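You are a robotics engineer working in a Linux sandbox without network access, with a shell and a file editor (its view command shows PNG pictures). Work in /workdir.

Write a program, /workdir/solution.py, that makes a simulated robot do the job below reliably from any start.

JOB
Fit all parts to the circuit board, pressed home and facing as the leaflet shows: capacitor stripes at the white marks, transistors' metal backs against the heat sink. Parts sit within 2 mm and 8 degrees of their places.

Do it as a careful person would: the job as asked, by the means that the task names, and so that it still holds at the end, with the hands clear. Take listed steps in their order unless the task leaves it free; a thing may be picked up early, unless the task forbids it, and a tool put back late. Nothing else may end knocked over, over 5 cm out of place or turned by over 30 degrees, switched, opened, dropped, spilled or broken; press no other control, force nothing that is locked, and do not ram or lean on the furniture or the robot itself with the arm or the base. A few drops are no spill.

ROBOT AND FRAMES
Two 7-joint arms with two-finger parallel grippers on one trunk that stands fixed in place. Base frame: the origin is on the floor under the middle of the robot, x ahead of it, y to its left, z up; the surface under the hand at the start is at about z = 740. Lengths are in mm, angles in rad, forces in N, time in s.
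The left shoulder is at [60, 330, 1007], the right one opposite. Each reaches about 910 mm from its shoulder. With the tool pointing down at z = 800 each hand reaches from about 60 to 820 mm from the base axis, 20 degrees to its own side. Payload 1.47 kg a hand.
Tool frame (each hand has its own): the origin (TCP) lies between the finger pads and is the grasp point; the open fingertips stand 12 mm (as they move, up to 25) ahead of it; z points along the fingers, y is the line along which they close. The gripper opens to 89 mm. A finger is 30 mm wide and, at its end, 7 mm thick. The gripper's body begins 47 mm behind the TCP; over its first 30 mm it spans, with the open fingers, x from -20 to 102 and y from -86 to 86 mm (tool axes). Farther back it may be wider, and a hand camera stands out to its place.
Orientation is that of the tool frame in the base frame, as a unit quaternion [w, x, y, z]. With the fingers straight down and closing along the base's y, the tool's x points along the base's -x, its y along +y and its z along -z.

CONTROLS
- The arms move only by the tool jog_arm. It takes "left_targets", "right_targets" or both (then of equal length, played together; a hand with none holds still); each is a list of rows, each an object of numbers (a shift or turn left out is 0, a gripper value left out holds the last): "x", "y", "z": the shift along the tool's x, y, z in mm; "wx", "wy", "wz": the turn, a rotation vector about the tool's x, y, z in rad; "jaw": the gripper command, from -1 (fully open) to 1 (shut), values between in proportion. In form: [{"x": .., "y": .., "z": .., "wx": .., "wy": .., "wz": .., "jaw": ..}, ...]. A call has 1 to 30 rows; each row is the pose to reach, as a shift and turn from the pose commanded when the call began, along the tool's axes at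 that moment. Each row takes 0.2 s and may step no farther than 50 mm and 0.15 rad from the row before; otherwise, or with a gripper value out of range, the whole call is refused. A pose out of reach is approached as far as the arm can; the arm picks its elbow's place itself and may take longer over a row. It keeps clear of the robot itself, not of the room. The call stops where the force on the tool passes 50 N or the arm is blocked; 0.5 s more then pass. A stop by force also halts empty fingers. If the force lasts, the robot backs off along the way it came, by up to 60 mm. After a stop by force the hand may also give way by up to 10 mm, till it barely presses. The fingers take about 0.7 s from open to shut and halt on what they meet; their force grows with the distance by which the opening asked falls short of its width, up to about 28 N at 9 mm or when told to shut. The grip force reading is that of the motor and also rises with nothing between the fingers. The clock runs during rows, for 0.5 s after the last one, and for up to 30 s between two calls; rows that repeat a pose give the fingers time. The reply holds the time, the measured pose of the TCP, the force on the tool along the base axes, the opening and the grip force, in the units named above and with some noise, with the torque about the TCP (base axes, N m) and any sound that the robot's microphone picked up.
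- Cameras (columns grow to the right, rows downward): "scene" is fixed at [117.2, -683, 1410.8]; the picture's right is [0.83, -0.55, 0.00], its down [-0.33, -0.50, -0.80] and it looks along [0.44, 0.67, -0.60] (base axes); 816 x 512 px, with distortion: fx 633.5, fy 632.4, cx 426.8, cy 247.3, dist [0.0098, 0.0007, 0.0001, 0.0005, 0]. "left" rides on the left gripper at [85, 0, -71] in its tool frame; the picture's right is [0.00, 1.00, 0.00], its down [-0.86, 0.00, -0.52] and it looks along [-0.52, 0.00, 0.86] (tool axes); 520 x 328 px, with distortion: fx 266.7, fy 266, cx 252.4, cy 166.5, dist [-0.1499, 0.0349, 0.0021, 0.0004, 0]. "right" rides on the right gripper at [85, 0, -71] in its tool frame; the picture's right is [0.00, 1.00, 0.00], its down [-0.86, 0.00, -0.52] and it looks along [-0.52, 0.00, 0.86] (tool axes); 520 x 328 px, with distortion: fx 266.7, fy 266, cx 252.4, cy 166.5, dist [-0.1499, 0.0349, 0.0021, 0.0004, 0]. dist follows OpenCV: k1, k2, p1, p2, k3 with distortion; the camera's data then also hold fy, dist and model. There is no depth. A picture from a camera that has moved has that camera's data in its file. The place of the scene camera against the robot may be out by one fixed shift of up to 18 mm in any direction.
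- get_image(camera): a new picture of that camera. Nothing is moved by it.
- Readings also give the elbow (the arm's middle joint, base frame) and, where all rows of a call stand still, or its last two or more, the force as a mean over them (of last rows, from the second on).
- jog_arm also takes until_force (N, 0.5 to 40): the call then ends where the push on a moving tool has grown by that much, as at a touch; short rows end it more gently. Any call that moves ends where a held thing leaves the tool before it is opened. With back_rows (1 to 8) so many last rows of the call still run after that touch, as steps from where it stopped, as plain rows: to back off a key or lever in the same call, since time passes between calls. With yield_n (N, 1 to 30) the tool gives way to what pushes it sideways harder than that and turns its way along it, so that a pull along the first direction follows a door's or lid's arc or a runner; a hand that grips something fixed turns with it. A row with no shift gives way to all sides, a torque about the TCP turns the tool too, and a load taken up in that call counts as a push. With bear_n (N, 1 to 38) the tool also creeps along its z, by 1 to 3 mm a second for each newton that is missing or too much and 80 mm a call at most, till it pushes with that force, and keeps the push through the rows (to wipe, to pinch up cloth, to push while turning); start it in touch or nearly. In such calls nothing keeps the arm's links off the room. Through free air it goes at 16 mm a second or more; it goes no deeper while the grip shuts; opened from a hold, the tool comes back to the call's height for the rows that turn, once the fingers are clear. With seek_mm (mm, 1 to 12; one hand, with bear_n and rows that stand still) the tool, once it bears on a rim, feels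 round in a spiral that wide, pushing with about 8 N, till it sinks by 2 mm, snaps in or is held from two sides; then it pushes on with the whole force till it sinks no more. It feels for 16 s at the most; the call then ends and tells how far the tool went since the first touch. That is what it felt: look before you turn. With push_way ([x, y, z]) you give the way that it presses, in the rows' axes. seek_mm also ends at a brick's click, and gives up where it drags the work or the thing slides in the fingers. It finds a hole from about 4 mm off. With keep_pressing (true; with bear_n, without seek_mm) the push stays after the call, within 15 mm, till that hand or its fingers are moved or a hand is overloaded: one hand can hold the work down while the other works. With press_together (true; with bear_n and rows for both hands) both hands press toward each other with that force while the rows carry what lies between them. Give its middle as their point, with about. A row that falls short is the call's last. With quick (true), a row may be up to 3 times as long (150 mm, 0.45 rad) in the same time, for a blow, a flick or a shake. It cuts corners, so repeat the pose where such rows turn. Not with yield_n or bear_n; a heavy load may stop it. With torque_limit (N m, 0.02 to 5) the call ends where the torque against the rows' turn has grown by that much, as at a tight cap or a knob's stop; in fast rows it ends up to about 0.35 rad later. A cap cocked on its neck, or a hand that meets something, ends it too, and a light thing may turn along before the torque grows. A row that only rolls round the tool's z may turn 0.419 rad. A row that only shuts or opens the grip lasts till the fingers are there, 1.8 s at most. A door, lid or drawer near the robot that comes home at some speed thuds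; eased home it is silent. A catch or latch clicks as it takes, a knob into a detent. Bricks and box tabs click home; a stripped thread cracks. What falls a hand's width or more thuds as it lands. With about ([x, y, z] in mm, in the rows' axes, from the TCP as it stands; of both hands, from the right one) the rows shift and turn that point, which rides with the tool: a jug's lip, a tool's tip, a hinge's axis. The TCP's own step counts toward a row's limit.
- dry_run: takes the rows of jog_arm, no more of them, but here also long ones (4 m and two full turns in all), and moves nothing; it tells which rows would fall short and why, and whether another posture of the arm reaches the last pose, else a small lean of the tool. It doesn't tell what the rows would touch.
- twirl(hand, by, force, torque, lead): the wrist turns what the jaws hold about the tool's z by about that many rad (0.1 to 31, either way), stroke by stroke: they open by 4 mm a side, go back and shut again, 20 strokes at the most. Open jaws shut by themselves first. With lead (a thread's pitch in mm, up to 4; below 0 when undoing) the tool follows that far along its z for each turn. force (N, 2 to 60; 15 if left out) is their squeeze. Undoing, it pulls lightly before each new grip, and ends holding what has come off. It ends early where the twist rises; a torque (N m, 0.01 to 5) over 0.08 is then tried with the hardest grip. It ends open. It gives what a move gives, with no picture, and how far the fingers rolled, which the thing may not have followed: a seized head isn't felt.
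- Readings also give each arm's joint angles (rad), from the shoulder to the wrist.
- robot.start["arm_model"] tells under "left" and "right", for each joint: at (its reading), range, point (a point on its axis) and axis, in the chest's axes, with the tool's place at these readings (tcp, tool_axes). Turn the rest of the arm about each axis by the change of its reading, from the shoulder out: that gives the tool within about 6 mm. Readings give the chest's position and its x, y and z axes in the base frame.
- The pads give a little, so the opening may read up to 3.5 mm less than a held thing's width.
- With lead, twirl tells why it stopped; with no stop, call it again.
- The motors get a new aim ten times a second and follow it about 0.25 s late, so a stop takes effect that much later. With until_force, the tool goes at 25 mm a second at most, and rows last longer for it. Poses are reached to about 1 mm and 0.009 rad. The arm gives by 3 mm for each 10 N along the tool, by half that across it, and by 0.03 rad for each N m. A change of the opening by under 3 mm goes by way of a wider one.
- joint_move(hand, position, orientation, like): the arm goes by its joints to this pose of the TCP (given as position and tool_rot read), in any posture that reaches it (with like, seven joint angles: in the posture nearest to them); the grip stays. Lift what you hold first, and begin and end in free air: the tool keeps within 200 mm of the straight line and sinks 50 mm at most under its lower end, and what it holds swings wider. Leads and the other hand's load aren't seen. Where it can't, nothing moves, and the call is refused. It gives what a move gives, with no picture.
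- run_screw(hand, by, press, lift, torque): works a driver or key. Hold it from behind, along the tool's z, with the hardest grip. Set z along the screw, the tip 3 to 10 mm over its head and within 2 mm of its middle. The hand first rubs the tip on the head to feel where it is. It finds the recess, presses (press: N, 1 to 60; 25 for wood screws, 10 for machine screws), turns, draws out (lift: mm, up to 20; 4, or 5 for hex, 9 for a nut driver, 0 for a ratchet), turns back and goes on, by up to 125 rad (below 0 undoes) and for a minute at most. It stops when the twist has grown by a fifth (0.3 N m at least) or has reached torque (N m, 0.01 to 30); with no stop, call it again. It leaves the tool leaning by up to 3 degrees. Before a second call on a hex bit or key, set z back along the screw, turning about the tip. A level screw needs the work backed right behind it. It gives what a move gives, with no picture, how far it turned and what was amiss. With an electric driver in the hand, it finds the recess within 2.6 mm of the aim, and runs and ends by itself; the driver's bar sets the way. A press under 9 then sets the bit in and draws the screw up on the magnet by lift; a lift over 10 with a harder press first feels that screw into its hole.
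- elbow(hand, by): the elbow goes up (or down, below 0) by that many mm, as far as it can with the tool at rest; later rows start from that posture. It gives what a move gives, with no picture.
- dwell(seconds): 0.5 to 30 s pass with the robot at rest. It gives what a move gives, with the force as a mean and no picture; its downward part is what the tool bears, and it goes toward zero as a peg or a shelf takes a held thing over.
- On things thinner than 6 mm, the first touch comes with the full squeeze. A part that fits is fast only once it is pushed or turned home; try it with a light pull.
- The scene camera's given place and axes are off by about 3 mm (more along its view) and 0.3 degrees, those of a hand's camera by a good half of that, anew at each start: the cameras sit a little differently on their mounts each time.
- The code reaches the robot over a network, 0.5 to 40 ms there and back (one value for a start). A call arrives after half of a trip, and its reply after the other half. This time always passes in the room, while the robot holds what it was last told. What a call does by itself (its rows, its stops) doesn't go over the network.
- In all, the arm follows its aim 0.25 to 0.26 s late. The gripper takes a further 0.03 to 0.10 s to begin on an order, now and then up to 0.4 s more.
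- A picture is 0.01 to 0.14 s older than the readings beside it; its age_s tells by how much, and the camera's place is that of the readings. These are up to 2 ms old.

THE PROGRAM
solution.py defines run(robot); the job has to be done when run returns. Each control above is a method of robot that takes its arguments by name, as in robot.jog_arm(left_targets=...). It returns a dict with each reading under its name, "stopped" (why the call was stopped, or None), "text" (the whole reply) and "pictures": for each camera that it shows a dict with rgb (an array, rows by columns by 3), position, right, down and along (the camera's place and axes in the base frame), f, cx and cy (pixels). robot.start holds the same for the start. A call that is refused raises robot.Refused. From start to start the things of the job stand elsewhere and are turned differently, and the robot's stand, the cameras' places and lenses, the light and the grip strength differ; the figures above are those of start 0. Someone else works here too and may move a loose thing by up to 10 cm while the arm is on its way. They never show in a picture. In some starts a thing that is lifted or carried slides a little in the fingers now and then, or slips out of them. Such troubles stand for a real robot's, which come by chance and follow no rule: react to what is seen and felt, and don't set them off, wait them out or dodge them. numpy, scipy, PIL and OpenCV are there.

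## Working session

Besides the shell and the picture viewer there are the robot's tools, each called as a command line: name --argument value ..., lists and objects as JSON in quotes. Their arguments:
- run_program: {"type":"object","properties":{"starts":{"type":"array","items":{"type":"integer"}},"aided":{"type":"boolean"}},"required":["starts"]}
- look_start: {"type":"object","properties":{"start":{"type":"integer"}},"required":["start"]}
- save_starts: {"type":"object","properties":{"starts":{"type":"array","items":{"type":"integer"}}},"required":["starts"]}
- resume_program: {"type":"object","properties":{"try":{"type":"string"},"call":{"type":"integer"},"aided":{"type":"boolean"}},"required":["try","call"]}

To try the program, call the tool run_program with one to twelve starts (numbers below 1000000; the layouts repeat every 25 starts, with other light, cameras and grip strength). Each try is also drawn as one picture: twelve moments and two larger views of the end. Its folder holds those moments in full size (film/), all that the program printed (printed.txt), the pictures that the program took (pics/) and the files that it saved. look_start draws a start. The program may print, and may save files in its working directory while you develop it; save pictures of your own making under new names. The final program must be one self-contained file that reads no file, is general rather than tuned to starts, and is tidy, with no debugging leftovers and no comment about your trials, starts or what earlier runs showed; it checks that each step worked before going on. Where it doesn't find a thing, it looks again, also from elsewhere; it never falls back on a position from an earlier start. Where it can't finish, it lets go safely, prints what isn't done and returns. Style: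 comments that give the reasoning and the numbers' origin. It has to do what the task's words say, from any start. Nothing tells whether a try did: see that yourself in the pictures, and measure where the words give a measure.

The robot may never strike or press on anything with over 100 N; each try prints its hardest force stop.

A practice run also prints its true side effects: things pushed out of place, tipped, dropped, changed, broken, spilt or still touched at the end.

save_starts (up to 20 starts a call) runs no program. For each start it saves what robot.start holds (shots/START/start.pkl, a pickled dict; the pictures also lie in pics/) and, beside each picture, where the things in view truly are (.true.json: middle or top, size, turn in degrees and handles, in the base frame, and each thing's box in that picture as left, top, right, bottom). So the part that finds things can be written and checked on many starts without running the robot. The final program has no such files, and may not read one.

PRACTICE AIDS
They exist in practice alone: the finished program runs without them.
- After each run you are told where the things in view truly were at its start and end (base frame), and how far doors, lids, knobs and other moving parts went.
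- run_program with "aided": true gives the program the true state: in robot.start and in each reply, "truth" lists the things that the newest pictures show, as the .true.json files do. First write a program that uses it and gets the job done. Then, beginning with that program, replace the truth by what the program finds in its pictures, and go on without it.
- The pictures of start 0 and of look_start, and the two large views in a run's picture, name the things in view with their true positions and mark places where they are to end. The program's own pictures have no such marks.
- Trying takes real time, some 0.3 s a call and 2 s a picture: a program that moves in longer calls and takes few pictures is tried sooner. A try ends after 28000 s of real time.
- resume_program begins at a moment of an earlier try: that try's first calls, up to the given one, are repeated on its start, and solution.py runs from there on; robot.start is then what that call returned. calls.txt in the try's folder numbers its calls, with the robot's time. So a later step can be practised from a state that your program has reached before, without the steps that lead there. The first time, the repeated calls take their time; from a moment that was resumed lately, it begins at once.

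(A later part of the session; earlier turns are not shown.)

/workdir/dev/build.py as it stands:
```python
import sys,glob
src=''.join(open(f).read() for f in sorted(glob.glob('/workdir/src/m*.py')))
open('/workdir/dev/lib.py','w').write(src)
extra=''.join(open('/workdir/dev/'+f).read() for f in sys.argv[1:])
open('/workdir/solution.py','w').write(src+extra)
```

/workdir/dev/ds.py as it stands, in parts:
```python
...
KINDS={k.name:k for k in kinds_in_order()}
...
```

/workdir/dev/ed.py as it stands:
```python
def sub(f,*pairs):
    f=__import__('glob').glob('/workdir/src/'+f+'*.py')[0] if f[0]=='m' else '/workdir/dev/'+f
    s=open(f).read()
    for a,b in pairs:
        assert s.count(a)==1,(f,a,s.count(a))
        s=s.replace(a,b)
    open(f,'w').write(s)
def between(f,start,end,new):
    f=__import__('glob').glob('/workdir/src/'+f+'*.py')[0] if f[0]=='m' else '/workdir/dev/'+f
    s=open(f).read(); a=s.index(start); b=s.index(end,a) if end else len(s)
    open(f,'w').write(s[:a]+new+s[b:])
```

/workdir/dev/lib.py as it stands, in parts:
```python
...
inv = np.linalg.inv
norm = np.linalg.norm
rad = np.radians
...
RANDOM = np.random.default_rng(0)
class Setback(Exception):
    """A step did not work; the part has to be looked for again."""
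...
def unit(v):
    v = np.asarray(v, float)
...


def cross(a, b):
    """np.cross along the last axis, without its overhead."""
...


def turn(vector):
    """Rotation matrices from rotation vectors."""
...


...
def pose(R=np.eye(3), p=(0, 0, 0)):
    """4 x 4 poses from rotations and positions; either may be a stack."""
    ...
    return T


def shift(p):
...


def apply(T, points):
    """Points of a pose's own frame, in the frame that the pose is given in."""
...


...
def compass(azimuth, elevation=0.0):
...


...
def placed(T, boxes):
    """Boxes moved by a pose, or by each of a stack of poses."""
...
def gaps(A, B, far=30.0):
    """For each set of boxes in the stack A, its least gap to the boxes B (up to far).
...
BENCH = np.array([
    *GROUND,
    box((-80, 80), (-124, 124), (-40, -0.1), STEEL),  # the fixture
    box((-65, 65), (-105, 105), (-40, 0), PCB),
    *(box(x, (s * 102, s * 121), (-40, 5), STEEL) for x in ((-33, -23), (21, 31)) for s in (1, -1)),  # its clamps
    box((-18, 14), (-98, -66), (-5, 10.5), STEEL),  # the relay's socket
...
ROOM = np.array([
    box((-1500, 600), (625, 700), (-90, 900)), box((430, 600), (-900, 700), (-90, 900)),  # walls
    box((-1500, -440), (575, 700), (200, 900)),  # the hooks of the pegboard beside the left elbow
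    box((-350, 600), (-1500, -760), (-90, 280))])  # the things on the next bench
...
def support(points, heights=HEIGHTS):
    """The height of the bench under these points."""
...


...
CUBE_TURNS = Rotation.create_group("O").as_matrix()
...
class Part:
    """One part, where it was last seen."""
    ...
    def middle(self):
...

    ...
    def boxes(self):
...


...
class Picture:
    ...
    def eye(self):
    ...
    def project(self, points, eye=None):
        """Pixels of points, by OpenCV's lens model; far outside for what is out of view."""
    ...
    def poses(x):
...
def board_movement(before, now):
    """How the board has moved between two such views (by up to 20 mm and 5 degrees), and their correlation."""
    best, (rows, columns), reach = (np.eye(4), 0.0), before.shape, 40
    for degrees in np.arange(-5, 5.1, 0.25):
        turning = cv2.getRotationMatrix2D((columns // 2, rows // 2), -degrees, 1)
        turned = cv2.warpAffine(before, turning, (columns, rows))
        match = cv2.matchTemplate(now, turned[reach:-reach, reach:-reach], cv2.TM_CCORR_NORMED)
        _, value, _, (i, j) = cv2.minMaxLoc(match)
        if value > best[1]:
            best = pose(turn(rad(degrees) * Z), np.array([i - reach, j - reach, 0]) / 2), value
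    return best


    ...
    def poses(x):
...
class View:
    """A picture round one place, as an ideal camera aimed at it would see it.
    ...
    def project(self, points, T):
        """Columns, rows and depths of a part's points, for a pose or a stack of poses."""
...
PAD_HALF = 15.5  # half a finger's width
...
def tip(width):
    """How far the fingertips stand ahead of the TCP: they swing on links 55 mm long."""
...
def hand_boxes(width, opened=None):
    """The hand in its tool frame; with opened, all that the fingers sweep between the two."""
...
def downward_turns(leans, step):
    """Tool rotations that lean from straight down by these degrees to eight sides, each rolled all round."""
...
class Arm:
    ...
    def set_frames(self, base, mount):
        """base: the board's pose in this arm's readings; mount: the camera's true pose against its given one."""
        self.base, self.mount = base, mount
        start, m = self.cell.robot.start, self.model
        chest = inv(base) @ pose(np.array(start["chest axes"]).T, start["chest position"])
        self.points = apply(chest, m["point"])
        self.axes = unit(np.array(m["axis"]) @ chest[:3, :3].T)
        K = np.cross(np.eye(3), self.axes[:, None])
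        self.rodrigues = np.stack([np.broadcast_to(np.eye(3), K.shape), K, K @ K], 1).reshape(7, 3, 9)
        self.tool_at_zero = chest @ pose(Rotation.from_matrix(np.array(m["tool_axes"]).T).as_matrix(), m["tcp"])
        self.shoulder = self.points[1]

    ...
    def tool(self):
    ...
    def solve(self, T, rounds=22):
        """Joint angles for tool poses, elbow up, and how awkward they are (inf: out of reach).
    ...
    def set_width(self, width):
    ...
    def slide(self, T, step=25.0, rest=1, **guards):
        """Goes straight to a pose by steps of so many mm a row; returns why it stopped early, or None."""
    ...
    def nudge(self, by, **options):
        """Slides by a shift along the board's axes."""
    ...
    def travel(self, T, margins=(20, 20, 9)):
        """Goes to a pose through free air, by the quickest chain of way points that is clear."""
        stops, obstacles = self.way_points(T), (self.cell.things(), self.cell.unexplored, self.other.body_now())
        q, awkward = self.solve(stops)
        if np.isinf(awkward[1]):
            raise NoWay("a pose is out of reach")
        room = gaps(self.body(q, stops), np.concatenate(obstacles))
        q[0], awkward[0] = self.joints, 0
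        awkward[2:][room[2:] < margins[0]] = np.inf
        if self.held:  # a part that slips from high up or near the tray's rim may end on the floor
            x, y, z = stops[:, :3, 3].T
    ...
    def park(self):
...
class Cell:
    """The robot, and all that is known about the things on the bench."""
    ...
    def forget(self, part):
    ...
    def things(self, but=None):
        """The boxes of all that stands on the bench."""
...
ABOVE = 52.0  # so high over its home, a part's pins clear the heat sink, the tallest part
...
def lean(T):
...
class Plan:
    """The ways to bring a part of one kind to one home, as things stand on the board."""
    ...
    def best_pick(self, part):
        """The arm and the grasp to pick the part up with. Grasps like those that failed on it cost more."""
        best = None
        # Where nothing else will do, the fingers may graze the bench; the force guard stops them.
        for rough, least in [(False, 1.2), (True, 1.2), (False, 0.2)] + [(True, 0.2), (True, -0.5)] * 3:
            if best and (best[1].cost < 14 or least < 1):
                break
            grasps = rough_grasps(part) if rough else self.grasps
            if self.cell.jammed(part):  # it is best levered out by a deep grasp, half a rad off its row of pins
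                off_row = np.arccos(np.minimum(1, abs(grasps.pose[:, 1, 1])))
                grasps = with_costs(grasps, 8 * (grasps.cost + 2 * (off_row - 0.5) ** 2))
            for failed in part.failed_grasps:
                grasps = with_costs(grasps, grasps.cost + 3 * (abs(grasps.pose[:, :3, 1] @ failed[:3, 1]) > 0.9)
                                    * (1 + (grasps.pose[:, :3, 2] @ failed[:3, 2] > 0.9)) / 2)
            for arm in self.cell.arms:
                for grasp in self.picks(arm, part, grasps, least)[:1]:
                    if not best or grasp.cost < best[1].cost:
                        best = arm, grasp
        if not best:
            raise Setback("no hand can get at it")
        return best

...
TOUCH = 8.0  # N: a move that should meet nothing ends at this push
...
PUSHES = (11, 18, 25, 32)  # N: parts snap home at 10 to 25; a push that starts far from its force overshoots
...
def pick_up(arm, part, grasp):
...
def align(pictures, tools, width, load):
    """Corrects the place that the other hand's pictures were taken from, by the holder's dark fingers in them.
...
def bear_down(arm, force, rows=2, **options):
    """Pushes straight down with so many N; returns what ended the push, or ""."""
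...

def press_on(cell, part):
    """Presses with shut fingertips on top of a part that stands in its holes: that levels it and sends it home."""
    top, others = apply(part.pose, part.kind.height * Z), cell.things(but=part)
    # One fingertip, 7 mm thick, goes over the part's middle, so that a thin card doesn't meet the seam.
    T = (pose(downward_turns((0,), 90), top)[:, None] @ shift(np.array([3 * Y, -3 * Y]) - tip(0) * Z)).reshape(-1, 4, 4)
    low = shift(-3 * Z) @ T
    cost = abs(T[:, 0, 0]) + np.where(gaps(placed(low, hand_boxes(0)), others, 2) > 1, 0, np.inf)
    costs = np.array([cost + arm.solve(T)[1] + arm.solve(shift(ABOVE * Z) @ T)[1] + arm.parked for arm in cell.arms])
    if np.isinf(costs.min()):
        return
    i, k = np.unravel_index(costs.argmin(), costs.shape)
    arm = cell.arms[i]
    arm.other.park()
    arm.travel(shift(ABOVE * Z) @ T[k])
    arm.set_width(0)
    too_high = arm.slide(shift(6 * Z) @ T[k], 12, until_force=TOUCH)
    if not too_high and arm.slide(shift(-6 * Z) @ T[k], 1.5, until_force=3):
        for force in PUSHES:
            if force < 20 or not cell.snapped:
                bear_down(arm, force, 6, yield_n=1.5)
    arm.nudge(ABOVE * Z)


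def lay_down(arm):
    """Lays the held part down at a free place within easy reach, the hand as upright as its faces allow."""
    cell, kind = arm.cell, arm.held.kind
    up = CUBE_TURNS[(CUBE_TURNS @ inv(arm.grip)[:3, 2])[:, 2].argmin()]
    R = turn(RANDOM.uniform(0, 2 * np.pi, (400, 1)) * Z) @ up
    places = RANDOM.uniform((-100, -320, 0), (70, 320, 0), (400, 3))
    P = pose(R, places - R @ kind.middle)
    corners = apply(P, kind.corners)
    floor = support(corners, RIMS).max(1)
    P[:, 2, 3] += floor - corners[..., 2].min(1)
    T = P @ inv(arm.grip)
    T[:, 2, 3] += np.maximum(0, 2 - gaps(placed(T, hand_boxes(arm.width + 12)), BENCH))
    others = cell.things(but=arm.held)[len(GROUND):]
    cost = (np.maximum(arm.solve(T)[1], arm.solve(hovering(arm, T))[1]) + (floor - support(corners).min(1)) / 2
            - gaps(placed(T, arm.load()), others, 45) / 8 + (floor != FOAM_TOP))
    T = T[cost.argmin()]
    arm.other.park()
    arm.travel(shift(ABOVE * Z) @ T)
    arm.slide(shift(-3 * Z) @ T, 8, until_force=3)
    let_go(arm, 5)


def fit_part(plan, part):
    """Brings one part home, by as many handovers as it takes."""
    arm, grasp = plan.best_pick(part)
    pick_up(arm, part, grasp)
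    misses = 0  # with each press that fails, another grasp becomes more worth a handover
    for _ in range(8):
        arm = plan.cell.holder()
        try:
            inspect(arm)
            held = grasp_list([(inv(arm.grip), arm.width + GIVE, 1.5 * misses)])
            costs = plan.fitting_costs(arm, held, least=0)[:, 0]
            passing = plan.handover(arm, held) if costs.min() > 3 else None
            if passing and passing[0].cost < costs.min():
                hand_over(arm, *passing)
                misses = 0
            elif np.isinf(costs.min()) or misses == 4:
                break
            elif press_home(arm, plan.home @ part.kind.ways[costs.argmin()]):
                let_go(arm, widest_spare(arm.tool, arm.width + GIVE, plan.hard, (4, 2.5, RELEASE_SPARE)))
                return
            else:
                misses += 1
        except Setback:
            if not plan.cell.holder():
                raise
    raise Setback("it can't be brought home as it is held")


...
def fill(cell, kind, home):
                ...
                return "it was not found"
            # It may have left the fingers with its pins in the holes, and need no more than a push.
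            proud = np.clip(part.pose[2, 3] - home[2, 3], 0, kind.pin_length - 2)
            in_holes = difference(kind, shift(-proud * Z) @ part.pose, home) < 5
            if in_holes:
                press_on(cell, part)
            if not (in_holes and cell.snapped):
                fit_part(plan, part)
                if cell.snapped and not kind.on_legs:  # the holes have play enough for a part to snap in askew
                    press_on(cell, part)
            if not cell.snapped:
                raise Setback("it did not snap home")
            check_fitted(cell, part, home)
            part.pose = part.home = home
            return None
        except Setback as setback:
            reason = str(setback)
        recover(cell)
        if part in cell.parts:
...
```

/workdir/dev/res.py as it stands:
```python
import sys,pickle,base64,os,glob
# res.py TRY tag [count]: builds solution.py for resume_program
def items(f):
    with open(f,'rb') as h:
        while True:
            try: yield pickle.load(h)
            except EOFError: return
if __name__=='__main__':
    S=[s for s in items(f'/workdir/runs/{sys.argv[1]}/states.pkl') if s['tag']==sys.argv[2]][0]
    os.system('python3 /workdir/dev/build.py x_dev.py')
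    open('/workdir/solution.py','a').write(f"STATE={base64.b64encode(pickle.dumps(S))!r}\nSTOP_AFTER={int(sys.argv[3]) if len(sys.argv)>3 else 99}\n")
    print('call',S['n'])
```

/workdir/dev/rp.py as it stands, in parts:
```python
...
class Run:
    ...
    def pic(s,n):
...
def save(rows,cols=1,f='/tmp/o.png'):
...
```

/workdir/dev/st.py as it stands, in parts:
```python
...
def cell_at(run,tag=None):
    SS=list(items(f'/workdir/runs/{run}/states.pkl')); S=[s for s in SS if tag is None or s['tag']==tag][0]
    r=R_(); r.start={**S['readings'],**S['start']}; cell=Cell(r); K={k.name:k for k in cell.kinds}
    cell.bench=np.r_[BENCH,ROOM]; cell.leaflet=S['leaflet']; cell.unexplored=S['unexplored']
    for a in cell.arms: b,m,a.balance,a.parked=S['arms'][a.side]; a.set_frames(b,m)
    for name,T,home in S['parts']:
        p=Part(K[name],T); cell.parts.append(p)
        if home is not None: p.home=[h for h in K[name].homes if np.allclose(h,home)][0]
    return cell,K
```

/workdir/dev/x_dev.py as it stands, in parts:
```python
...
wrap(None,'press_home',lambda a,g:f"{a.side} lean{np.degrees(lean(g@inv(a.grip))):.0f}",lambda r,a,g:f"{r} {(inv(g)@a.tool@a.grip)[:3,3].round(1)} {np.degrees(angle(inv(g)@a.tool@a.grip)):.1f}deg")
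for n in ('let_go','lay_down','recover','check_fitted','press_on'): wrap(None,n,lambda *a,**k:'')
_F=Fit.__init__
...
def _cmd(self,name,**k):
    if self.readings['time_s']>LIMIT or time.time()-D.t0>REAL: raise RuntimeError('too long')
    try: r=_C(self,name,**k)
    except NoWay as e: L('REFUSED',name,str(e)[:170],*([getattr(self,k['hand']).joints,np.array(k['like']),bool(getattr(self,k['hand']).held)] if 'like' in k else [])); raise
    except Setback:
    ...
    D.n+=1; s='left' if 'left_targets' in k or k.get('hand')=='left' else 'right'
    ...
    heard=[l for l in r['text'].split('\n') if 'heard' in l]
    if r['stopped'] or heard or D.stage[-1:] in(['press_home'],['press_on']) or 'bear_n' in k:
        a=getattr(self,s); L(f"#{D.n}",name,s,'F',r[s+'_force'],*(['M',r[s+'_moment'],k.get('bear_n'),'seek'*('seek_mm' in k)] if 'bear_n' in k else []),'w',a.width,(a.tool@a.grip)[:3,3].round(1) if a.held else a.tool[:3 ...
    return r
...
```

View /tmp/o.png

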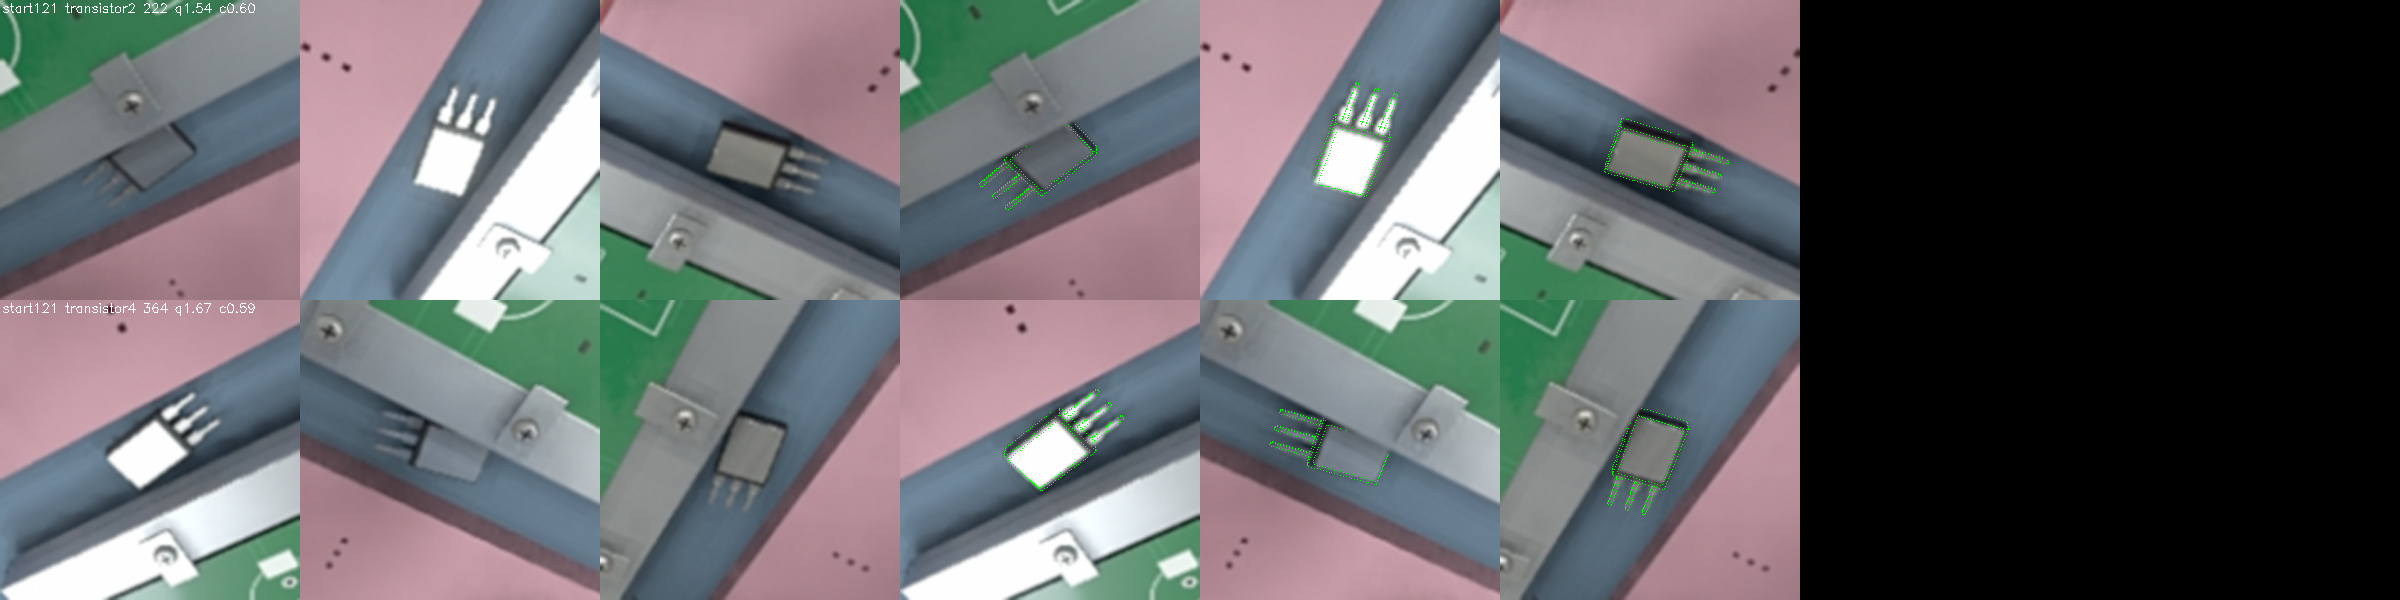

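```bash
cd /workdir/dev; export OMP_NUM_THREADS=1 OPENBLAS_NUM_THREADS=1; cat > /tmp/fg.py <<'E'
import sys; sys.path.insert(0,'/workdir/dev')
from rp import *
c=[]
for name in ('031_start119','031_start125','031_start126','031_start127'):
    r=Run(name)
    for f in r.fits:
        if 'inspect' in f['stage'] and f['kind'] in('transistor','logic card'):
            side=r.P[f['views'][0][0]]['side']; w=f['widths'][side=='right']
            for n,a,k in f['views'][1:]:
                T=a[3]; p=r.pic(n); e=unit(apply(inv(T),p.eye[:3,3])-[0,0,15]); c.append((abs(e[0]),r,f,n,T,w))
c.sort(key=lambda x:-x[0]); ims=[]
for s,r,f,n,T,w in c[:3]:
    ps=[r.pic(v[0]) for v in f['views'][1:]]; align(ps,[v[1][3] for v in f["views"][1:]],w,placed(f["seed"],KINDS[f['kind']].boxes))
    v=View(r.pic(n),apply(T,10*Z),35,[]); im=np.clip((v.rgb/255)**0.5*255,0,255).astype(np.uint8); z=500/im.shape[0]; im=cv2.resize(im,(500,500),interpolation=cv2.INTER_CUBIC)
    for b in hand_boxes(w)[:4]:
        P=b[:3,3]+(np.indices((2,2,2)).reshape(3,-1).T*2-1)*b[3,:3]; u,vv,_=v.project(P,T)
        for i in range(8):
            for j in (1,2,4):
                if not i&j: cv2.line(im,(int((u[i]+.5)*z),int((vv[i]+.5)*z)),(int((u[i|j]+.5)*z),int((vv[i|j]+.5)*z)),(0,255,0),1)
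    ims.append(im); print(s,w)
Image.fromarray(np.hstack(ims)).save('/tmp/o.png')
E
python3 /tmp/fg.py; grep -n "def gaps" -A32 ../src/m0*.py; grep -n "class Part" -A32 ../src/m2*.py
```

```text
0.9471544257932902 4.8
0.9377959873277834 4.9
0.9351295352964912 4.8
110:def gaps(A, B, far=30.0):
111-    """For each set of boxes in the stack A, its least gap to the boxes B (up to far).
112-
113-    B is one set or a stack like A. The gap is the widest one along the fifteen
114-    separating axes: never more than the true distance, and below 0 on overlap.
115-    """
116-    most = max(1, 100000 // max(1, A.shape[1] * B.shape[-3] + 10))
117-    if len(A) > most:  # in portions, to keep the memory small
118-        return np.concatenate([gaps(A[k:k + most], B if B.ndim == 3 else B[k:k + most], far)
119-                               for k in range(0, len(A), most)])
120-    least = np.full(len(A), float(far))
121-    span_a, span_b = ((abs(S[..., :3, :3]) @ S[..., 3, :3, None])[..., 0] for S in (A, B))
122-    near = True
123-    for k in range(3):
124-        apart = abs(A[..., :, None, k, 3] - B[..., None, :, k, 3])
125-        near = near & (apart - span_a[..., :, None, k] - span_b[..., None, :, k] < far)
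126-    n, i, j = np.nonzero(near)
127-    a, b = A[n, i], B[j] if B.ndim == 3 else B[n, j]
128-    C = a[:, :3, :3].swapaxes(1, 2) @ b[:, :3, :3]
129-    t = (b[:, None, :3, 3] - a[:, None, :3, 3]) @ a[:, :3, :3]
130-    own, other = np.broadcast_to(np.eye(3), C.shape), C.swapaxes(1, 2)
131-    crossed = unit(np.cross(own[:, :, None], other[:, None]).reshape(-1, 9, 3) + 1e-7)
132-    axes = np.concatenate([own, other, crossed], 1)
133-    wide = (abs(axes @ t.swapaxes(1, 2)) - abs(axes) @ a[:, 3, :3, None]
134-            - abs(axes @ C) @ b[:, 3, :3, None])
135-    np.minimum.at(least, n, wide.max((1, 2)))
136-    return least
137-
138-
139-def cast(eye, rays, boxes):
140-    """How far unit rays from eye go till they meet a box (10 m at most), and that box's material."""
141-    rays, depth, stuff = np.float32(rays.T), np.full(len(rays), 1e4, np.float32), np.zeros(len(rays), int)
142-    for b in np.float32(boxes):
234:class Part:
235-    """One part, where it was last seen."""
236-
237-    def __init__(self, kind, T):
238-        self.kind, self.pose = kind, T
239-        self.home = None  # its place on the board, once it is fitted
240-        self.lead = 0.0  # how sure it is which way it faces
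241-        self.failed_grasps, self.setbacks = [], 0
242-
243-    @property
244-    def fitted(self):
245-        return self.home is not None
246-
247-    @property
248-    def middle(self):
249-        return apply(self.pose, self.kind.middle)
250-
251-    @property
252-    def standing(self):
253-        """Whether its pins point down, to within 65 degrees."""
254-        return self.pose[2, 2] > np.cos(rad(65))
255-
256-    def boxes(self):
257-        return placed(self.pose, self.kind.boxes)
```

View /tmp/o.png

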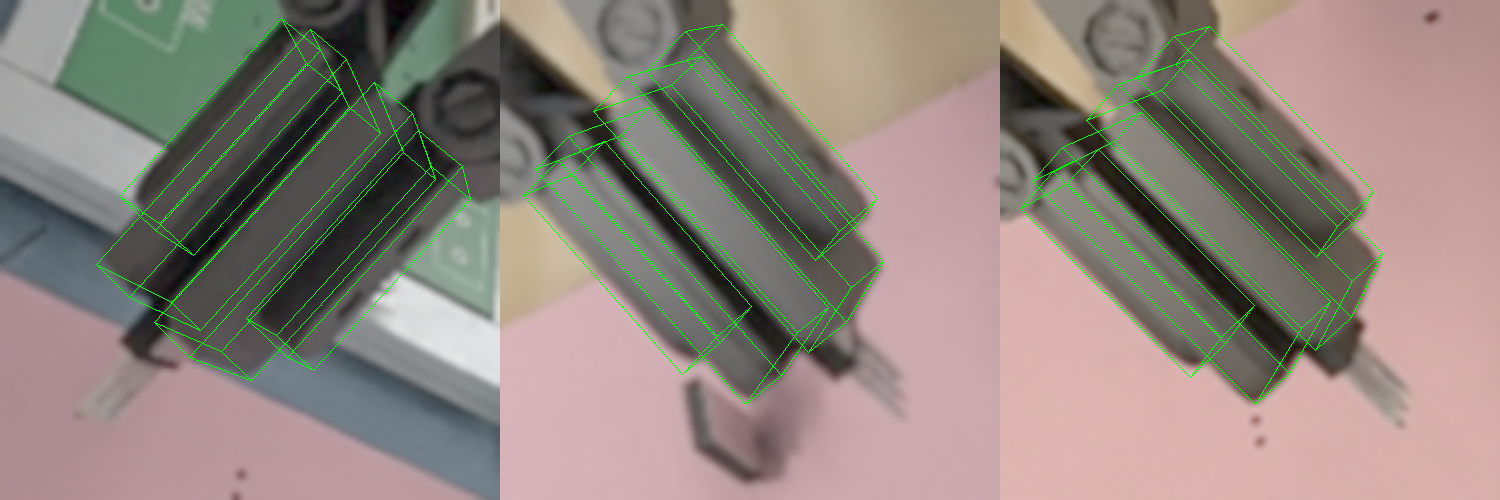

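```bash
cd /workdir/dev; export OMP_NUM_THREADS=1 OPENBLAS_NUM_THREADS=1; python3 - <<'E'
from ed import *
sub('m7',('''        """The arm and the grasp to pick the part up with. Grasps like those that failed on it cost more."""''',
'''        """The arm and the grasp to pick the part up with, or None. Grasps like those that failed on it cost more."""'''),
('''        if not best:
            raise Setback("no hand can get at it")
        return best''','''        return best'''))
between('m8','def press_on(','def lay_down(','''def touch_down(cell, poses, cost):
    """Sets shut fingertips down at the cheapest of these tool poses, till they touch.

    Each choice is a row of poses that have to be in reach. Returns the arm and the choice, or None for both.
    """
    T = poses[:, 0]
    costs = np.array([cost + sum(arm.solve(P)[1] for P in (shift(ABOVE * Z) @ T, *poses.swapaxes(0, 1))) + arm.parked
                      for arm in cell.arms])
    if np.isfinite(costs).any():
        i, k = np.unravel_index(costs.argmin(), costs.shape)
        arm = cell.arms[i]
        arm.other.park()
        arm.travel(shift(ABOVE * Z) @ T[k])
        arm.set_width(0)
        too_high = arm.slide(shift(6 * Z) @ T[k], 12, until_force=TOUCH)
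        if not too_high and arm.slide(shift(-7 * Z) @ T[k], 1.5, until_force=3):
            return arm, k
        arm.nudge(ABOVE * Z)
    return None, None


def press_on(cell, part):
    """Presses on top of a part that stands in its holes: that levels it and sends it home."""
    top, others = apply(part.pose, part.kind.height * Z), cell.things(but=part)
    # One fingertip, 7 mm thick, goes over the part's middle, so that a thin card doesn't meet the seam.
    T = (pose(downward_turns((0,), 90), top)[:, None] @ shift(np.array([3 * Y, -3 * Y]) - tip(0) * Z)).reshape(-1, 4, 4)
    room = gaps(placed(shift(-3 * Z) @ T, hand_boxes(0)), others, 2)
    arm, _ = touch_down(cell, T[:, None], abs(T[:, 0, 0]) + np.where(room > 1, 0, np.inf))
    if arm:
        for force in PUSHES:
            if force < 20 or not cell.snapped:
                bear_down(arm, force, 6, yield_n=1.5)
        arm.nudge(ABOVE * Z)


def shove(cell, part, count=3000):
    """Pushes a part out into the open with the shut hand, which edge-on just fits between the fixture and the foam."""
    floor = support(part.middle)
    walls = cell.things(but=part)
    walls = walls[walls[:, 2, 3] + (abs(walls[:, 2, :3]) * walls[:, 3, :3]).sum(1) > floor + 1]
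    ways, aside = compass(rad(45) * RANDOM.integers(8, size=count)), RANDOM.uniform(-8, 8, (count, 1))
    strokes = ways * RANDOM.uniform(25, 150, (count, 1))
    behind = part.middle - (part.kind.radius + PAD_HALF + 3) * ways + aside * np.cross(ways, Z)
    T = pose(RANDOM.choice(downward_turns((0, 0, 8, 16), 45), count), behind)
    T[:, 2, 3] = floor + abs(T[:, 2, :2]) @ (PAD_HALF, 6.5)  # the lowest corner of the fingertips is on the bench
    T = T @ shift(-tip(0) * Z)
    steps = shift(np.linspace(0, 1, 7)[:, None, None] * strokes + 1.5 * Z)
    hand_room = np.min([gaps(placed(step @ T, hand_boxes(0)), walls, 3) for step in steps], 0)
    part_room = np.array([gaps(placed(step, part.boxes()), walls, 25) for step in steps])
    on_mat = (abs(part.middle + strokes + 30 * X)[:, :2] < (140, 330)).all(1)
    cost = lean(T) + abs(aside[:, 0]) / 8 + norm(strokes, axis=1) / 100 - hand_room - part_room[-1] / 5
    good = np.flatnonzero(on_mat & (hand_room > 0) & (part_room.min(0) > np.minimum(0, part_room[0]) - 1))
    arm, k = touch_down(cell, np.stack([T, steps[-1] @ T], 1)[good], cost[good])
    if arm:
        arm.nudge(1.5 * Z)
        arm.nudge(strokes[good[k]], step=6, until_force=TOUCH)
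        arm.nudge(ABOVE * Z)
        part.pose = shift((arm.tool - T[good[k]])[:3, 3] * (1, 1, 0)) @ part.pose
        cell.forget(part)


''')
sub('m8',('''    arm, grasp = plan.best_pick(part)
    pick_up(arm, part, grasp)
''','''    pick = plan.best_pick(part)
    if not pick:
        shove(plan.cell, part)
        raise Setback("no hand can get at it")
    arm, grasp = pick
    pick_up(arm, part, grasp)
'''),
('''snap in askew
                    press_on(cell, part)''','''snap in askew
                    part.pose = home
                    press_on(cell, part)'''))
sub('x_dev.py',("'check_fitted','press_on'):","'check_fitted','press_on','shove','wiggle'):"),("in(['press_home'],['press_on'])","in(['press_home'],['press_on'],['shove'])"))
E
cd ..; python3 dev/build.py x_dev.py; awk 'length>120' src/*.py; cat > dev/t_shove.py <<'E'
import sys,pickle,time; sys.path.insert(0,'/workdir/dev')
from res import items
import lib
from lib import *
np.set_printoptions(precision=2,suppress=True)
def load(run,tag):
    S=[s for s in items(f'/workdir/runs/{run}/states.pkl') if s['tag']==tag][0]
    class R: start={**S['readings'],**S['start']}
    cell=Cell(R); K={k.name:k for k in cell.kinds}; cell.bench=np.r_[BENCH,ROOM]; cell.leaflet=S['leaflet']; cell.unexplored=S['unexplored']
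    for a in cell.arms: b,m,a.balance,a.parked=S['arms'][a.side]; a.set_frames(b,m)
    for name,T,home in S['parts']:
        p=Part(K[name],T); cell.parts.append(p); p.home=home
    return cell,K
def td(cell,poses,cost):
    T=poses[:,0]
    costs=np.array([cost+sum(arm.solve(P)[1] for P in (shift(ABOVE*Z)@T,*poses.swapaxes(0,1)))+arm.parked for arm in cell.arms])
    if np.isfinite(costs).any():
        i,k=np.unravel_index(costs.argmin(),costs.shape); print('  n',len(cost),np.isfinite(costs).sum(),'cost',cost[k].round(1),'from',apply(T[k],tip(0)*Z),'to',apply(poses[k,1],tip(0)*Z),'z',T[k,:3,2],'x',T[k,:3,0],'gap',gaps(placed((shift(1.5*Z)@T[k])[None],hand_boxes(0)),BENCH[3:],5))
    else: print('  none',len(cost))
    return None,None
lib.touch_down=td
if __name__=='__main__':
    cell,K=load('031_start121','transistor4')
    p=[p for p in cell.parts if p.kind.name=='transistor' and not p.fitted][0]
    for i in range(6):
        t=time.time(); shove(cell,p); print(time.time()-t)
E
python3 dev/t_shove.py
```

```text
  n 25 36 cost -4.3 from [ 22.08 142.85 -14.71] to [-120.87  142.85  -13.21] z [-0.19  0.19 -0.96] x [ 0.98  0.02 -0.19] gap [1.7]
0.461437463760376
  n 13 20 cost -2.9 from [ 22.08 142.05 -18.1 ] to [-120.5   142.05  -16.6 ] z [ 0.    0.14 -0.99] x [ 1. -0. -0.] gap [0.02]
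0.48235535621643066
  n 19 25 cost -2.4 from [ 22.08 141.71 -18.1 ] to [-115.26  141.71  -16.6 ] z [ 0.    0.14 -0.99] x [ 1. -0. -0.] gap [0.07]
0.49065494537353516
  n 16 24 cost -3.8 from [ 22.08 138.35 -19.  ] to [-123.17  138.35  -17.5 ] z [ 0.  0. -1.] x [ 1. -0.  0.] gap [0.35]
0.4660022258758545
  n 18 23 cost -4.6 from [ 22.08 143.13 -14.71] to [-119.87  143.13  -13.21] z [ 0.19  0.19 -0.96] x [ 0.98 -0.02  0.19] gap [1.98]
0.4601891040802002
  n 14 22 cost -1.8 from [ 22.08 142.9  -14.71] to [-104.48  142.9   -13.21] z [-0.19  0.19 -0.96] x [ 0.98  0.02 -0.19] gap [1.75]
0.4609181880950928
```

```bash
cd /workdir/dev; export OMP_NUM_THREADS=1 OPENBLAS_NUM_THREADS=1; python3 - <<'E'
from ed import *
between('m8','def shove(','    arm, k = touch_down(cell, np.stack','''def shove(cell, part, count=3000):
    """Pushes a part out into the open with the shut hand, which edge-on just fits between the fixture and the foam."""
    floor, walls = support(part.middle), cell.things(but=part)
    walls = walls[walls[:, 2, 3] + (abs(walls[:, 2, :3]) * walls[:, 3, :3]).sum(1) > floor + 1]
    # Each push goes along its own x. Fingers that pointed ahead would ride up on a flat part.
    frames = pose(turn(rad(45) * RANDOM.integers(8, size=(count, 1)) * Z), part.middle)
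    turns = downward_turns((0, 0, 8, 16), 90)
    lengths, aside = RANDOM.uniform(25, 150, count), RANDOM.uniform(-8, 8, count)
    strokes = lengths[:, None] * frames[:, :3, 0]
    T = frames @ pose(RANDOM.choice(turns[turns[:, 0, 2] < 0.01], count),
                      aside[:, None] * Y - (part.kind.radius + PAD_HALF + 3) * X)
    T[:, 2, 3] = floor + abs(T[:, 2, :2]) @ (PAD_HALF, 6.5)  # the lowest corner of the fingertips is on the bench
    T = T @ shift(-tip(0) * Z)
    steps = shift(np.linspace(0, 1, 7)[:, None, None] * strokes + 1.5 * Z)
    hand_room = np.min([gaps(placed(step @ T, hand_boxes(0)), walls, 3) for step in steps], 0)
    part_room = np.array([gaps(placed(step, part.boxes()), walls, 25) for step in steps])
    on_mat = (abs(part.middle + strokes + 30 * X)[:, :2] < (140, 330)).all(1)
    cost = 4 * lean(T) + abs(aside) / 8 + lengths / 100 - hand_room - part_room[-1] / 5
    good = np.flatnonzero(on_mat & (hand_room > 0) & (part_room.min(0) > np.minimum(0, part_room[0]) - 1))
''')
E
cd ..; python3 dev/build.py x_dev.py; awk 'length>120' src/*.py; python3 dev/t_shove.py; cat > dev/t_shove2.py <<'E'
from t_shove import *
import multiprocessing as mp,io
def one(tag):
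    cell,K=load('031_start119',tag); k=K[tag[:-1]]; home=k.homes[int(tag[-1])-1]; plan=Plan(cell,k,home)
    p=[p for p in cell.parts if p.kind is k and not p.fitted][0]; rng=np.random.default_rng(1); out=io.StringIO(); n=0
    with contextlib.redirect_stdout(out):
      for where in ['trench']*5+['board']*5:
        for _ in range(3000):
            R=turn(rng.uniform(0,7)*Z)@CUBE_TURNS[rng.integers(24)]
            c=np.r_[rng.uniform(-80,80),rng.choice([-1,1])*rng.uniform(130,147),0] if where=='trench' else np.r_[rng.uniform(-65,65),rng.uniform(-110,110),0]
            P=pose(R,c-R@k.middle); z=apply(P,k.corners)[:,2]
            if np.ptp(z)>1.35*np.ptp(k.corners,axis=0).min(): continue
            P[2,3]+=support(c)-z.min()+0.2; p.pose=P
            if gaps(p.boxes()[None],cell.things(but=p))[0]>0: break
        else: continue
        b=plan.best_pick(p)
        if not b: print(tag,where,p.middle.round(),P[:3,2],end=''); shove(cell,p)
        else: print(tag,where,p.middle.round(),'cost',round(b[1].cost,1))
    return out.getvalue()
with mp.Pool(2) as P:
    for o in P.imap(one,['transistor4','capacitor3','relay1','choke1','terminal2','orange fuse1','logic card1']): print(o,flush=True)
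E
time timeout 550 python3 dev/t_shove2.py
```

```text
  n 35 59 cost -0.4 from [-61.52 138.78 -19.  ] to [ 55.05 138.78 -17.5 ] z [ 0.  0. -1.] x [ 1. -0.  0.] gap [0.22]
0.4525129795074463
  n 22 33 cost -2.6 from [ 22.08 138.89 -19.  ] to [-113.51  138.89  -17.5 ] z [ 0.  0. -1.] x [ 1. -0.  0.] gap [0.11]
0.43869543075561523
  n 24 38 cost -2.3 from [ 22.08 140.63 -16.83] to [-116.53  140.63  -15.33] z [ 0.1   0.1  -0.99] x [ 1.  -0.   0.1] gap [0.05]
0.45157384872436523
  n 29 43 cost -2.5 from [ 22.08 145.3  -14.71] to [-122.74  145.3   -13.21] z [ 0.19  0.19 -0.96] x [ 0.98 -0.02  0.19] gap [1.03]
0.4533352851867676
  n 26 34 cost -3.0 from [ 22.08 137.55 -16.83] to [-116.46  137.55  -15.33] z [ 0.1  -0.1  -0.99] x [1.  0.  0.1] gap [0.37]
0.43964385986328125
  n 26 40 cost -0.9 from [ 22.08 143.62 -14.71] to [-103.9   143.62  -13.21] z [ 0.19  0.19 -0.96] x [-0.98  0.02 -0.19] gap [1.93]
0.43729352951049805
transistor4 trench [ 60. 138. -16.] [-0.96  0.29  0.  ]  n 20 35 cost -0.7 from [ 18.44 138.68 -19.  ] to [ 64.31 138.68 -17.5 ] z [ 0.  0. -1.] x [-1.  0.  0.] gap [0.32]
transistor4 trench [  43. -134.  -16.] [-1.    0.09  0.  ]  n 12 23 cost 0.5 from [  84.76 -138.42  -19.  ] to [ -62.96 -138.42  -17.5 ] z [ 0.  0. -1.] x [ 1. -0.  0.] gap [0.42]
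transistor4 trench [ -62. -133.  -16.] [-1.  0.  0.]  n 13 23 cost -1.7 from [ -20.64 -138.43  -19.  ] to [-102.01 -138.43  -17.5 ] z [ 0.  0. -1.] x [-1.  0.  0.] gap [0.43]
transistor4 trench [ -18. -140.  -16.] [ 0.91 -0.41  0.  ]  n 27 53 cost -3.8 from [  23.5  -143.81  -14.71] to [-118.88 -143.81  -13.21] z [ 0.19 -0.19 -0.96] x [0.98 0.02 0.19] gap [1.89]
transistor4 trench [ -13. -142.  -16.] [1.   0.06 0.  ]  n 38 67 cost -3.7 from [  28.43 -142.46  -14.71] to [-119.09 -142.46  -13.21] z [ 0.19 -0.19 -0.96] x [-0.98 -0.02 -0.19] gap [1.32]
transistor4 board [-31. -24.   3.] cost 6.3
transistor4 board [ 48. -67.   3.] cost 7.9
transistor4 board [53. 89.  3.] cost 6.3
transistor4 board [-16. -10.   3.] cost 6.3
transistor4 board [-4. 82.  3.] cost 6.3

capacitor3 trench [-25. 138.  -6.] cost 15.2
capacitor3 trench [ -46. -138.   -6.] cost 15.0
capacitor3 trench [  47. -138.   -6.] cost 14.9
capacitor3 board [-47. -56.  23.] cost 5.0
capacitor3 board [-22.  -1.  13.] cost 5.6
capacitor3 board [-25. -44.  13.] cost 6.5
capacitor3 board [-2.  4. 13.] cost 5.0
capacitor3 board [-60.  80.  13.] cost 5.1

relay1 trench [ -33. -138.    3.] cost 0.7
relay1 trench [  73. -139.    3.] cost 0.7
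relay1 trench [ 22. 139.  -6.] cost 4.7
relay1 trench [-77. 138.   3.] cost 0.7
relay1 trench [ -18. -138.   -5.] cost 5.0
relay1 board [-30.  77.  14.] cost 9.0
relay1 board [  7. -26.  13.] cost 4.9
relay1 board [-48. -76.  24.] cost 4.3
relay1 board [-59.  74.  14.] cost 4.3
relay1 board [-21. -39.  22.] cost 0.6

choke1 trench [ -20. -138.  -11.] cost 21.1
choke1 trench [ -64. -139.  -11.] cost 21.4
choke1 trench [-71. 138. -11.] cost 16.5
choke1 trench [ -46. -139.  -11.] cost 21.2
choke1 trench [  27. -138.  -11.] cost 21.4
choke1 board [  57. -105.    8.] cost 5.0
choke1 board [-48.  92.   8.] cost 5.0
choke1 board [-57. 105.   8.] cost 4.6
choke1 board [-36.  64.   8.] cost 4.7
choke1 board [-25. 107.  13.] cost 8.9

terminal2 trench [ -45. -137.  -12.] cost 10.5
terminal2 trench [ -20. -138.  -12.] cost 16.1
terminal2 trench [  65. -143.  -12.] cost 6.8
terminal2 trench [ -64. -139.  -12.] cost 13.1
terminal2 trench [ -21. -142.  -12.] cost 7.2
terminal2 board [  59. -101.    7.] cost 6.7
terminal2 board [-60.  37.   7.] cost 6.5
terminal2 board [  42. -101.    7.] cost 11.0
terminal2 board [-49. -97.  18.] cost 6.5
terminal2 board [-34.  11.   7.] cost 6.9

orange fuse1 board [-51.  -3.  13.] cost 6.5
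orange fuse1 board [-29. -38.   5.] cost 18.2
orange fuse1 board [-31.  56.   5.] [-0.93 -0.37  0.  ]  none 0
orange fuse1 board [-51.   9.  13.] cost 7.6
orange fuse1 board [-55. -45.  15.] cost 4.6

logic card1 board [-51.  -3.  12.] cost 9.1
logic card1 board [-51.   9.  12.] cost 9.9
logic card1 board [ 26. 108.   8.] cost 6.2
logic card1 board [-50.   1.  11.] cost 10.3
logic card1 board [61. 96.  4.] cost 11.0

real	0m41.607s
user	1m16.404s
sys	0m0.488s
```

```bash
cd /workdir/dev; export OMP_NUM_THREADS=1 OPENBLAS_NUM_THREADS=1; python3 - <<'E'
from ed import *
between('m8','def shove(','def lay_down(','''def shoves(cell, part, count=6000):
    """Ways to push a part into the open: the shut hand's first and last pose, and their costs."""
    floor, walls = support(part.middle), cell.things(but=part)
    walls = walls[walls[:, 2, 3] + (abs(walls[:, 2, :3]) * walls[:, 3, :3]).sum(1) > floor + 1]

    def room(boxes, shifts):
        return np.array([gaps(placed(shift(by), boxes), walls, 3) for by in shifts])

    def free_sides(strokes):
        return (room(part.boxes(), strokes + 16 * compass(rad(45) * np.arange(8))[:, None]) > 0).sum(0)

    # Each push goes along its own x. Fingers that pointed ahead would ride up on a flat part.
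    frames = pose(turn(rad(45) * RANDOM.integers(8, size=(count, 1)) * Z), part.middle)
    turns = downward_turns((0, 0, 8, 16), 90)
    lengths, aside = RANDOM.uniform(25, 210, count), RANDOM.uniform(-9, 9, count)
    T = frames @ pose(RANDOM.choice(turns[turns[:, 0, 2] < 0.01], count),
                      aside[:, None] * Y - (part.kind.radius + PAD_HALF + 3) * X)
    T[:, 2, 3] = floor + 1.5 + abs(T[:, 2, :2]) @ (PAD_HALF, 6.5)  # the tips' lowest corner is just over the bench
    T, strokes = T @ shift(-tip(0) * Z), lengths[:, None] * frames[:, :3, 0]
    steps = np.linspace(0, 1, 8)[:, None, None] * strokes
    hand_room = np.min([gaps(placed(shift(step) @ T, hand_boxes(0)), walls, 3) for step in steps], 0)
    on_mat = (abs(part.middle + strokes + 30 * X)[:, :2] < (145, 330)).all(1)
    k = np.flatnonzero(on_mat & (hand_room > 0))
    way, gain = room(part.boxes(), steps[:, k]), free_sides(strokes[k]) - free_sides(np.zeros((1, 3)))
    cost = (4 * lean(T) + abs(aside) / 8 + lengths / 100 - hand_room)[k] - gain
    cost[(gain < 1) | (way.min(0) < np.minimum(0, way[0]) - 3)] = np.inf  # the part may graze things on its way
    return np.stack([T, shift(strokes) @ T], 1)[k], cost


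def shove(cell, part):
    """Pushes a part out of a narrow place; False if it can't. Edge-on, the hand fits between fixture and foam."""
    poses, cost = shoves(cell, part)
    best = np.argsort(cost)[:100]
    arm, k = touch_down(cell, poses[best], cost[best])
    if arm:
        first, last = poses[best[k], :, :3, 3]
        arm.nudge(1.5 * Z)
        arm.nudge(last - first, step=6, until_force=TOUCH)
        part.pose = shift(arm.tool[:3, 3] - first) @ part.pose
        arm.nudge(ABOVE * Z)
        cell.forget(part)
    return bool(arm)


''')
sub('m8',('''    if not pick:
        shove(plan.cell, part)
        raise Setback("no hand can get at it")
''','''    # Either a poor grasp or a shove may fail time after time, so they take turns by chance.
    cramped = not pick or pick[1].cost > 16 and RANDOM.random() < 0.5
    if cramped and shove(plan.cell, part) or not pick:
        raise Setback("no hand can get at it")
'''))
E
cd ..; python3 dev/build.py x_dev.py; awk 'length>120' src/*.py; python3 dev/t_shove.py; sed -i 's/if not b: print/if not b or b[1].cost>16: print/; s/^        else: print(tag,where.*$//' dev/t_shove2.py; time timeout 550 python3 dev/t_shove2.py; python3 dev/res.py 031_start121 transistor4 1
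```

```text
  n 31 19 cost -4.9 from [ 22.08 138.41 -17.5 ] to [-118.93  138.41  -17.5 ] z [ 0.  0. -1.] x [ 1. -0.  0.] gap [0.41]
0.7365295886993408
  n 27 19 cost -4.5 from [ 22.08 143.86 -13.21] to [-124.47  143.86  -13.21] z [ 0.19  0.19 -0.96] x [-0.98  0.02 -0.19] gap [2.47]
0.7201824188232422
  n 28 23 cost -4.8 from [ 22.08 138.53 -17.5 ] to [-131.52  138.53  -17.5 ] z [ 0.  0. -1.] x [ 1. -0.  0.] gap [0.47]
0.7631747722625732
  n 33 20 cost -3.4 from [ 22.08 145.84 -15.71] to [-110.89  145.84  -15.71] z [ 0.    0.28 -0.96] x [ 1. -0.  0.] gap [0.91]
0.7646477222442627
  n 41 25 cost -3.9 from [ 22.08 140.93 -16.6 ] to [-110.52  140.93  -16.6 ] z [ 0.    0.14 -0.99] x [ 1. -0.  0.] gap [0.68]
0.7309908866882324
  n 50 42 cost -4.0 from [ 22.08 145.37 -15.71] to [-111.89  145.37  -15.71] z [ 0.    0.28 -0.96] x [ 1. -0.  0.] gap [1.38]
0.746600866317749
transistor4 trench [ 60. 138. -16.] [-0.96  0.29  0.  ]  n 39 33 cost -3.6 from [ 18.44 145.55 -15.71] to [ 70.68 145.55 -15.71] z [ 0.    0.28 -0.96] x [ 1. -0. -0.] gap [1.2]
transistor4 trench [  43. -134.  -16.] [-1.    0.09  0.  ]  n 23 13 cost -3.4 from [  84.76 -138.96  -17.5 ] to [-116.95 -138.96  -17.5 ] z [ 0.  0. -1.] x [ 1. -0.  0.] gap [0.04]
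transistor4 trench [ -62. -133.  -16.] [-1.  0.  0.]  n 33 34 cost -2.5 from [ -20.64 -138.08  -17.5 ] to [-121.37 -138.08  -17.5 ] z [ 0.  0. -1.] x [ 1. -0.  0.] gap [0.08]
transistor4 trench [ -18. -140.  -16.] [ 0.91 -0.41  0.  ]  n 31 29 cost -3.5 from [  23.5  -145.64  -13.21] to [-103.11 -145.64  -13.21] z [ 0.19 -0.19 -0.96] x [0.98 0.02 0.19] gap [0.68]
transistor4 trench [ -13. -142.  -16.] [1.   0.06 0.  ]  n 35 38 cost -4.4 from [  28.43 -144.26  -15.71] to [-109.74 -144.26  -15.71] z [-0.   -0.28 -0.96] x [-1.  0. -0.] gap [1.59]



choke1 trench [ -20. -138.  -11.] [-1.   -0.04  0.  ]  n 19 13 cost -4.6 from [  22.09 -138.79  -17.5 ] to [-129.93 -138.79  -17.5 ] z [ 0.  0. -1.] x [-1.  0.  0.] gap [0.21]
choke1 trench [ -64. -139.  -11.] [-1.    0.05  0.  ]  n 20 23 cost -5.5 from [ -22.46 -143.18  -13.21] to [-108.96 -143.18  -13.21] z [ 0.19 -0.19 -0.96] x [0.98 0.02 0.19] gap [2.33]
choke1 trench [-71. 138. -11.] [1.   0.06 0.  ]  n 37 28 cost -6.5 from [-29.28 138.61 -17.5 ] to [-107.25  138.61  -17.5 ] z [ 0.  0. -1.] x [-1.  0.  0.] gap [0.39]
choke1 trench [ -46. -139.  -11.] [-0.99 -0.1   0.  ]  n 15 11 cost -4.0 from [  -3.64 -138.98  -17.5 ] to [ -98.74 -138.98  -17.5 ] z [ 0.  0. -1.] x [ 1. -0.  0.] gap [0.02]
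choke1 trench [  27. -138.  -11.] [0.99 0.11 0.  ]  n 16 15 cost -4.2 from [  69.34 -138.13  -17.5 ] to [-123.17 -138.13  -17.5 ] z [ 0.  0. -1.] x [ 1. -0.  0.] gap [0.13]


orange fuse1 board [-29. -38.   5.] [-0.99 -0.11  0.  ]  none 13
orange fuse1 board [-31.  56.   5.] [-0.93 -0.37  0.  ]  none 8


call 226
real	0m47.399s
user	1m31.695s
sys	0m0.425s
```

resume_program --try "031_start121" --call 226 --aided true

```text
start 121: the program ran to its end; ended at 654 s after 164 calls; force stops 0; side effects: none; picture: runs/032_start121/film.png
truly, at the start (base frame, mm): power transistor middle [540.0, 386.0, 771.0], turned -90.0 degrees; power transistor middle [540.0, 338.0, 771.0], turned -90.0 degrees; power transistor middle [540.0, 290.0, 771.0], turned 90.0 degrees; power transistor middle [540.0, 242.0, 771.0], turned -90.0 degrees; heat sink middle [610.0, 311.0, 778.0], turned -90.0 degrees; capacitor middle [705.0, -87.0, 753.0], turned -91.0 degrees; capacitor middle [605.0, -189.0, 776.0], turned 0.0 degrees; capacitor middle [632.0, -346.0, 753.0], turned 46.0 degrees; choke coil middle [407.0, 45.0, 760.0], turned 9.0 degrees; relay middle [666.0, -222.0, 765.0], turned -29.0 degrees; screw terminal middle [461.0, 492.0, 747.0], turned -23.0 degrees; screw terminal middle [710.0, 287.0, 747.0], turned -43.0 degrees; logic card middle [474.0, 246.0, 772.0], turned -90.0 degrees; orange blade fuse middle [371.0, -267.0, 755.0], turned 129.0 degrees; yellow blade fuse middle [410.0, 12.0, 755.0], turned -42.0 degrees; circuit board fixture middle [545.0, 61.0, 766.0], turned -90.0 degrees
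truly, at the end (base frame, mm): power transistor middle [584.0, 7.0, 778.0], turned -90.0 degrees; power transistor middle [584.0, 43.0, 778.0], turned -90.0 degrees; power transistor middle [584.0, 79.0, 778.0], turned -90.0 degrees; power transistor middle [584.0, 115.0, 778.0], turned -90.0 degrees; heat sink middle [610.0, 311.0, 778.0], turned -90.0 degrees; capacitor middle [705.0, -87.0, 753.0], turned -91.0 degrees; capacitor middle [605.0, -189.0, 776.0], turned 0.0 degrees; capacitor middle [632.0, -346.0, 753.0], turned 46.0 degrees; choke coil middle [407.0, 46.0, 760.0], turned 9.0 degrees; relay middle [667.0, -222.0, 765.0], turned -29.0 degrees; screw terminal middle [461.0, 492.0, 747.0], turned -23.0 degrees; screw terminal middle [710.0, 287.0, 747.0], turned -43.0 degrees; logic card middle [474.0, 246.0, 772.0], turned -90.0 degrees; orange blade fuse middle [371.0, -267.0, 755.0], turned 129.0 degrees; yellow blade fuse middle [410.0, 12.0, 755.0], turned -42.0 degrees
sim 654 real 379 cpu 36 MB 220 calls 390 insp 1 | transistor4@471 close_on: the fingers did not close on it as they should | transistor4@494 close_on: the fingers did not close on it as they should | transistor4@523 close_on: the fingers did not close on it as they should | transistor4@548 close_on: the fingers did not close on it as they should
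```

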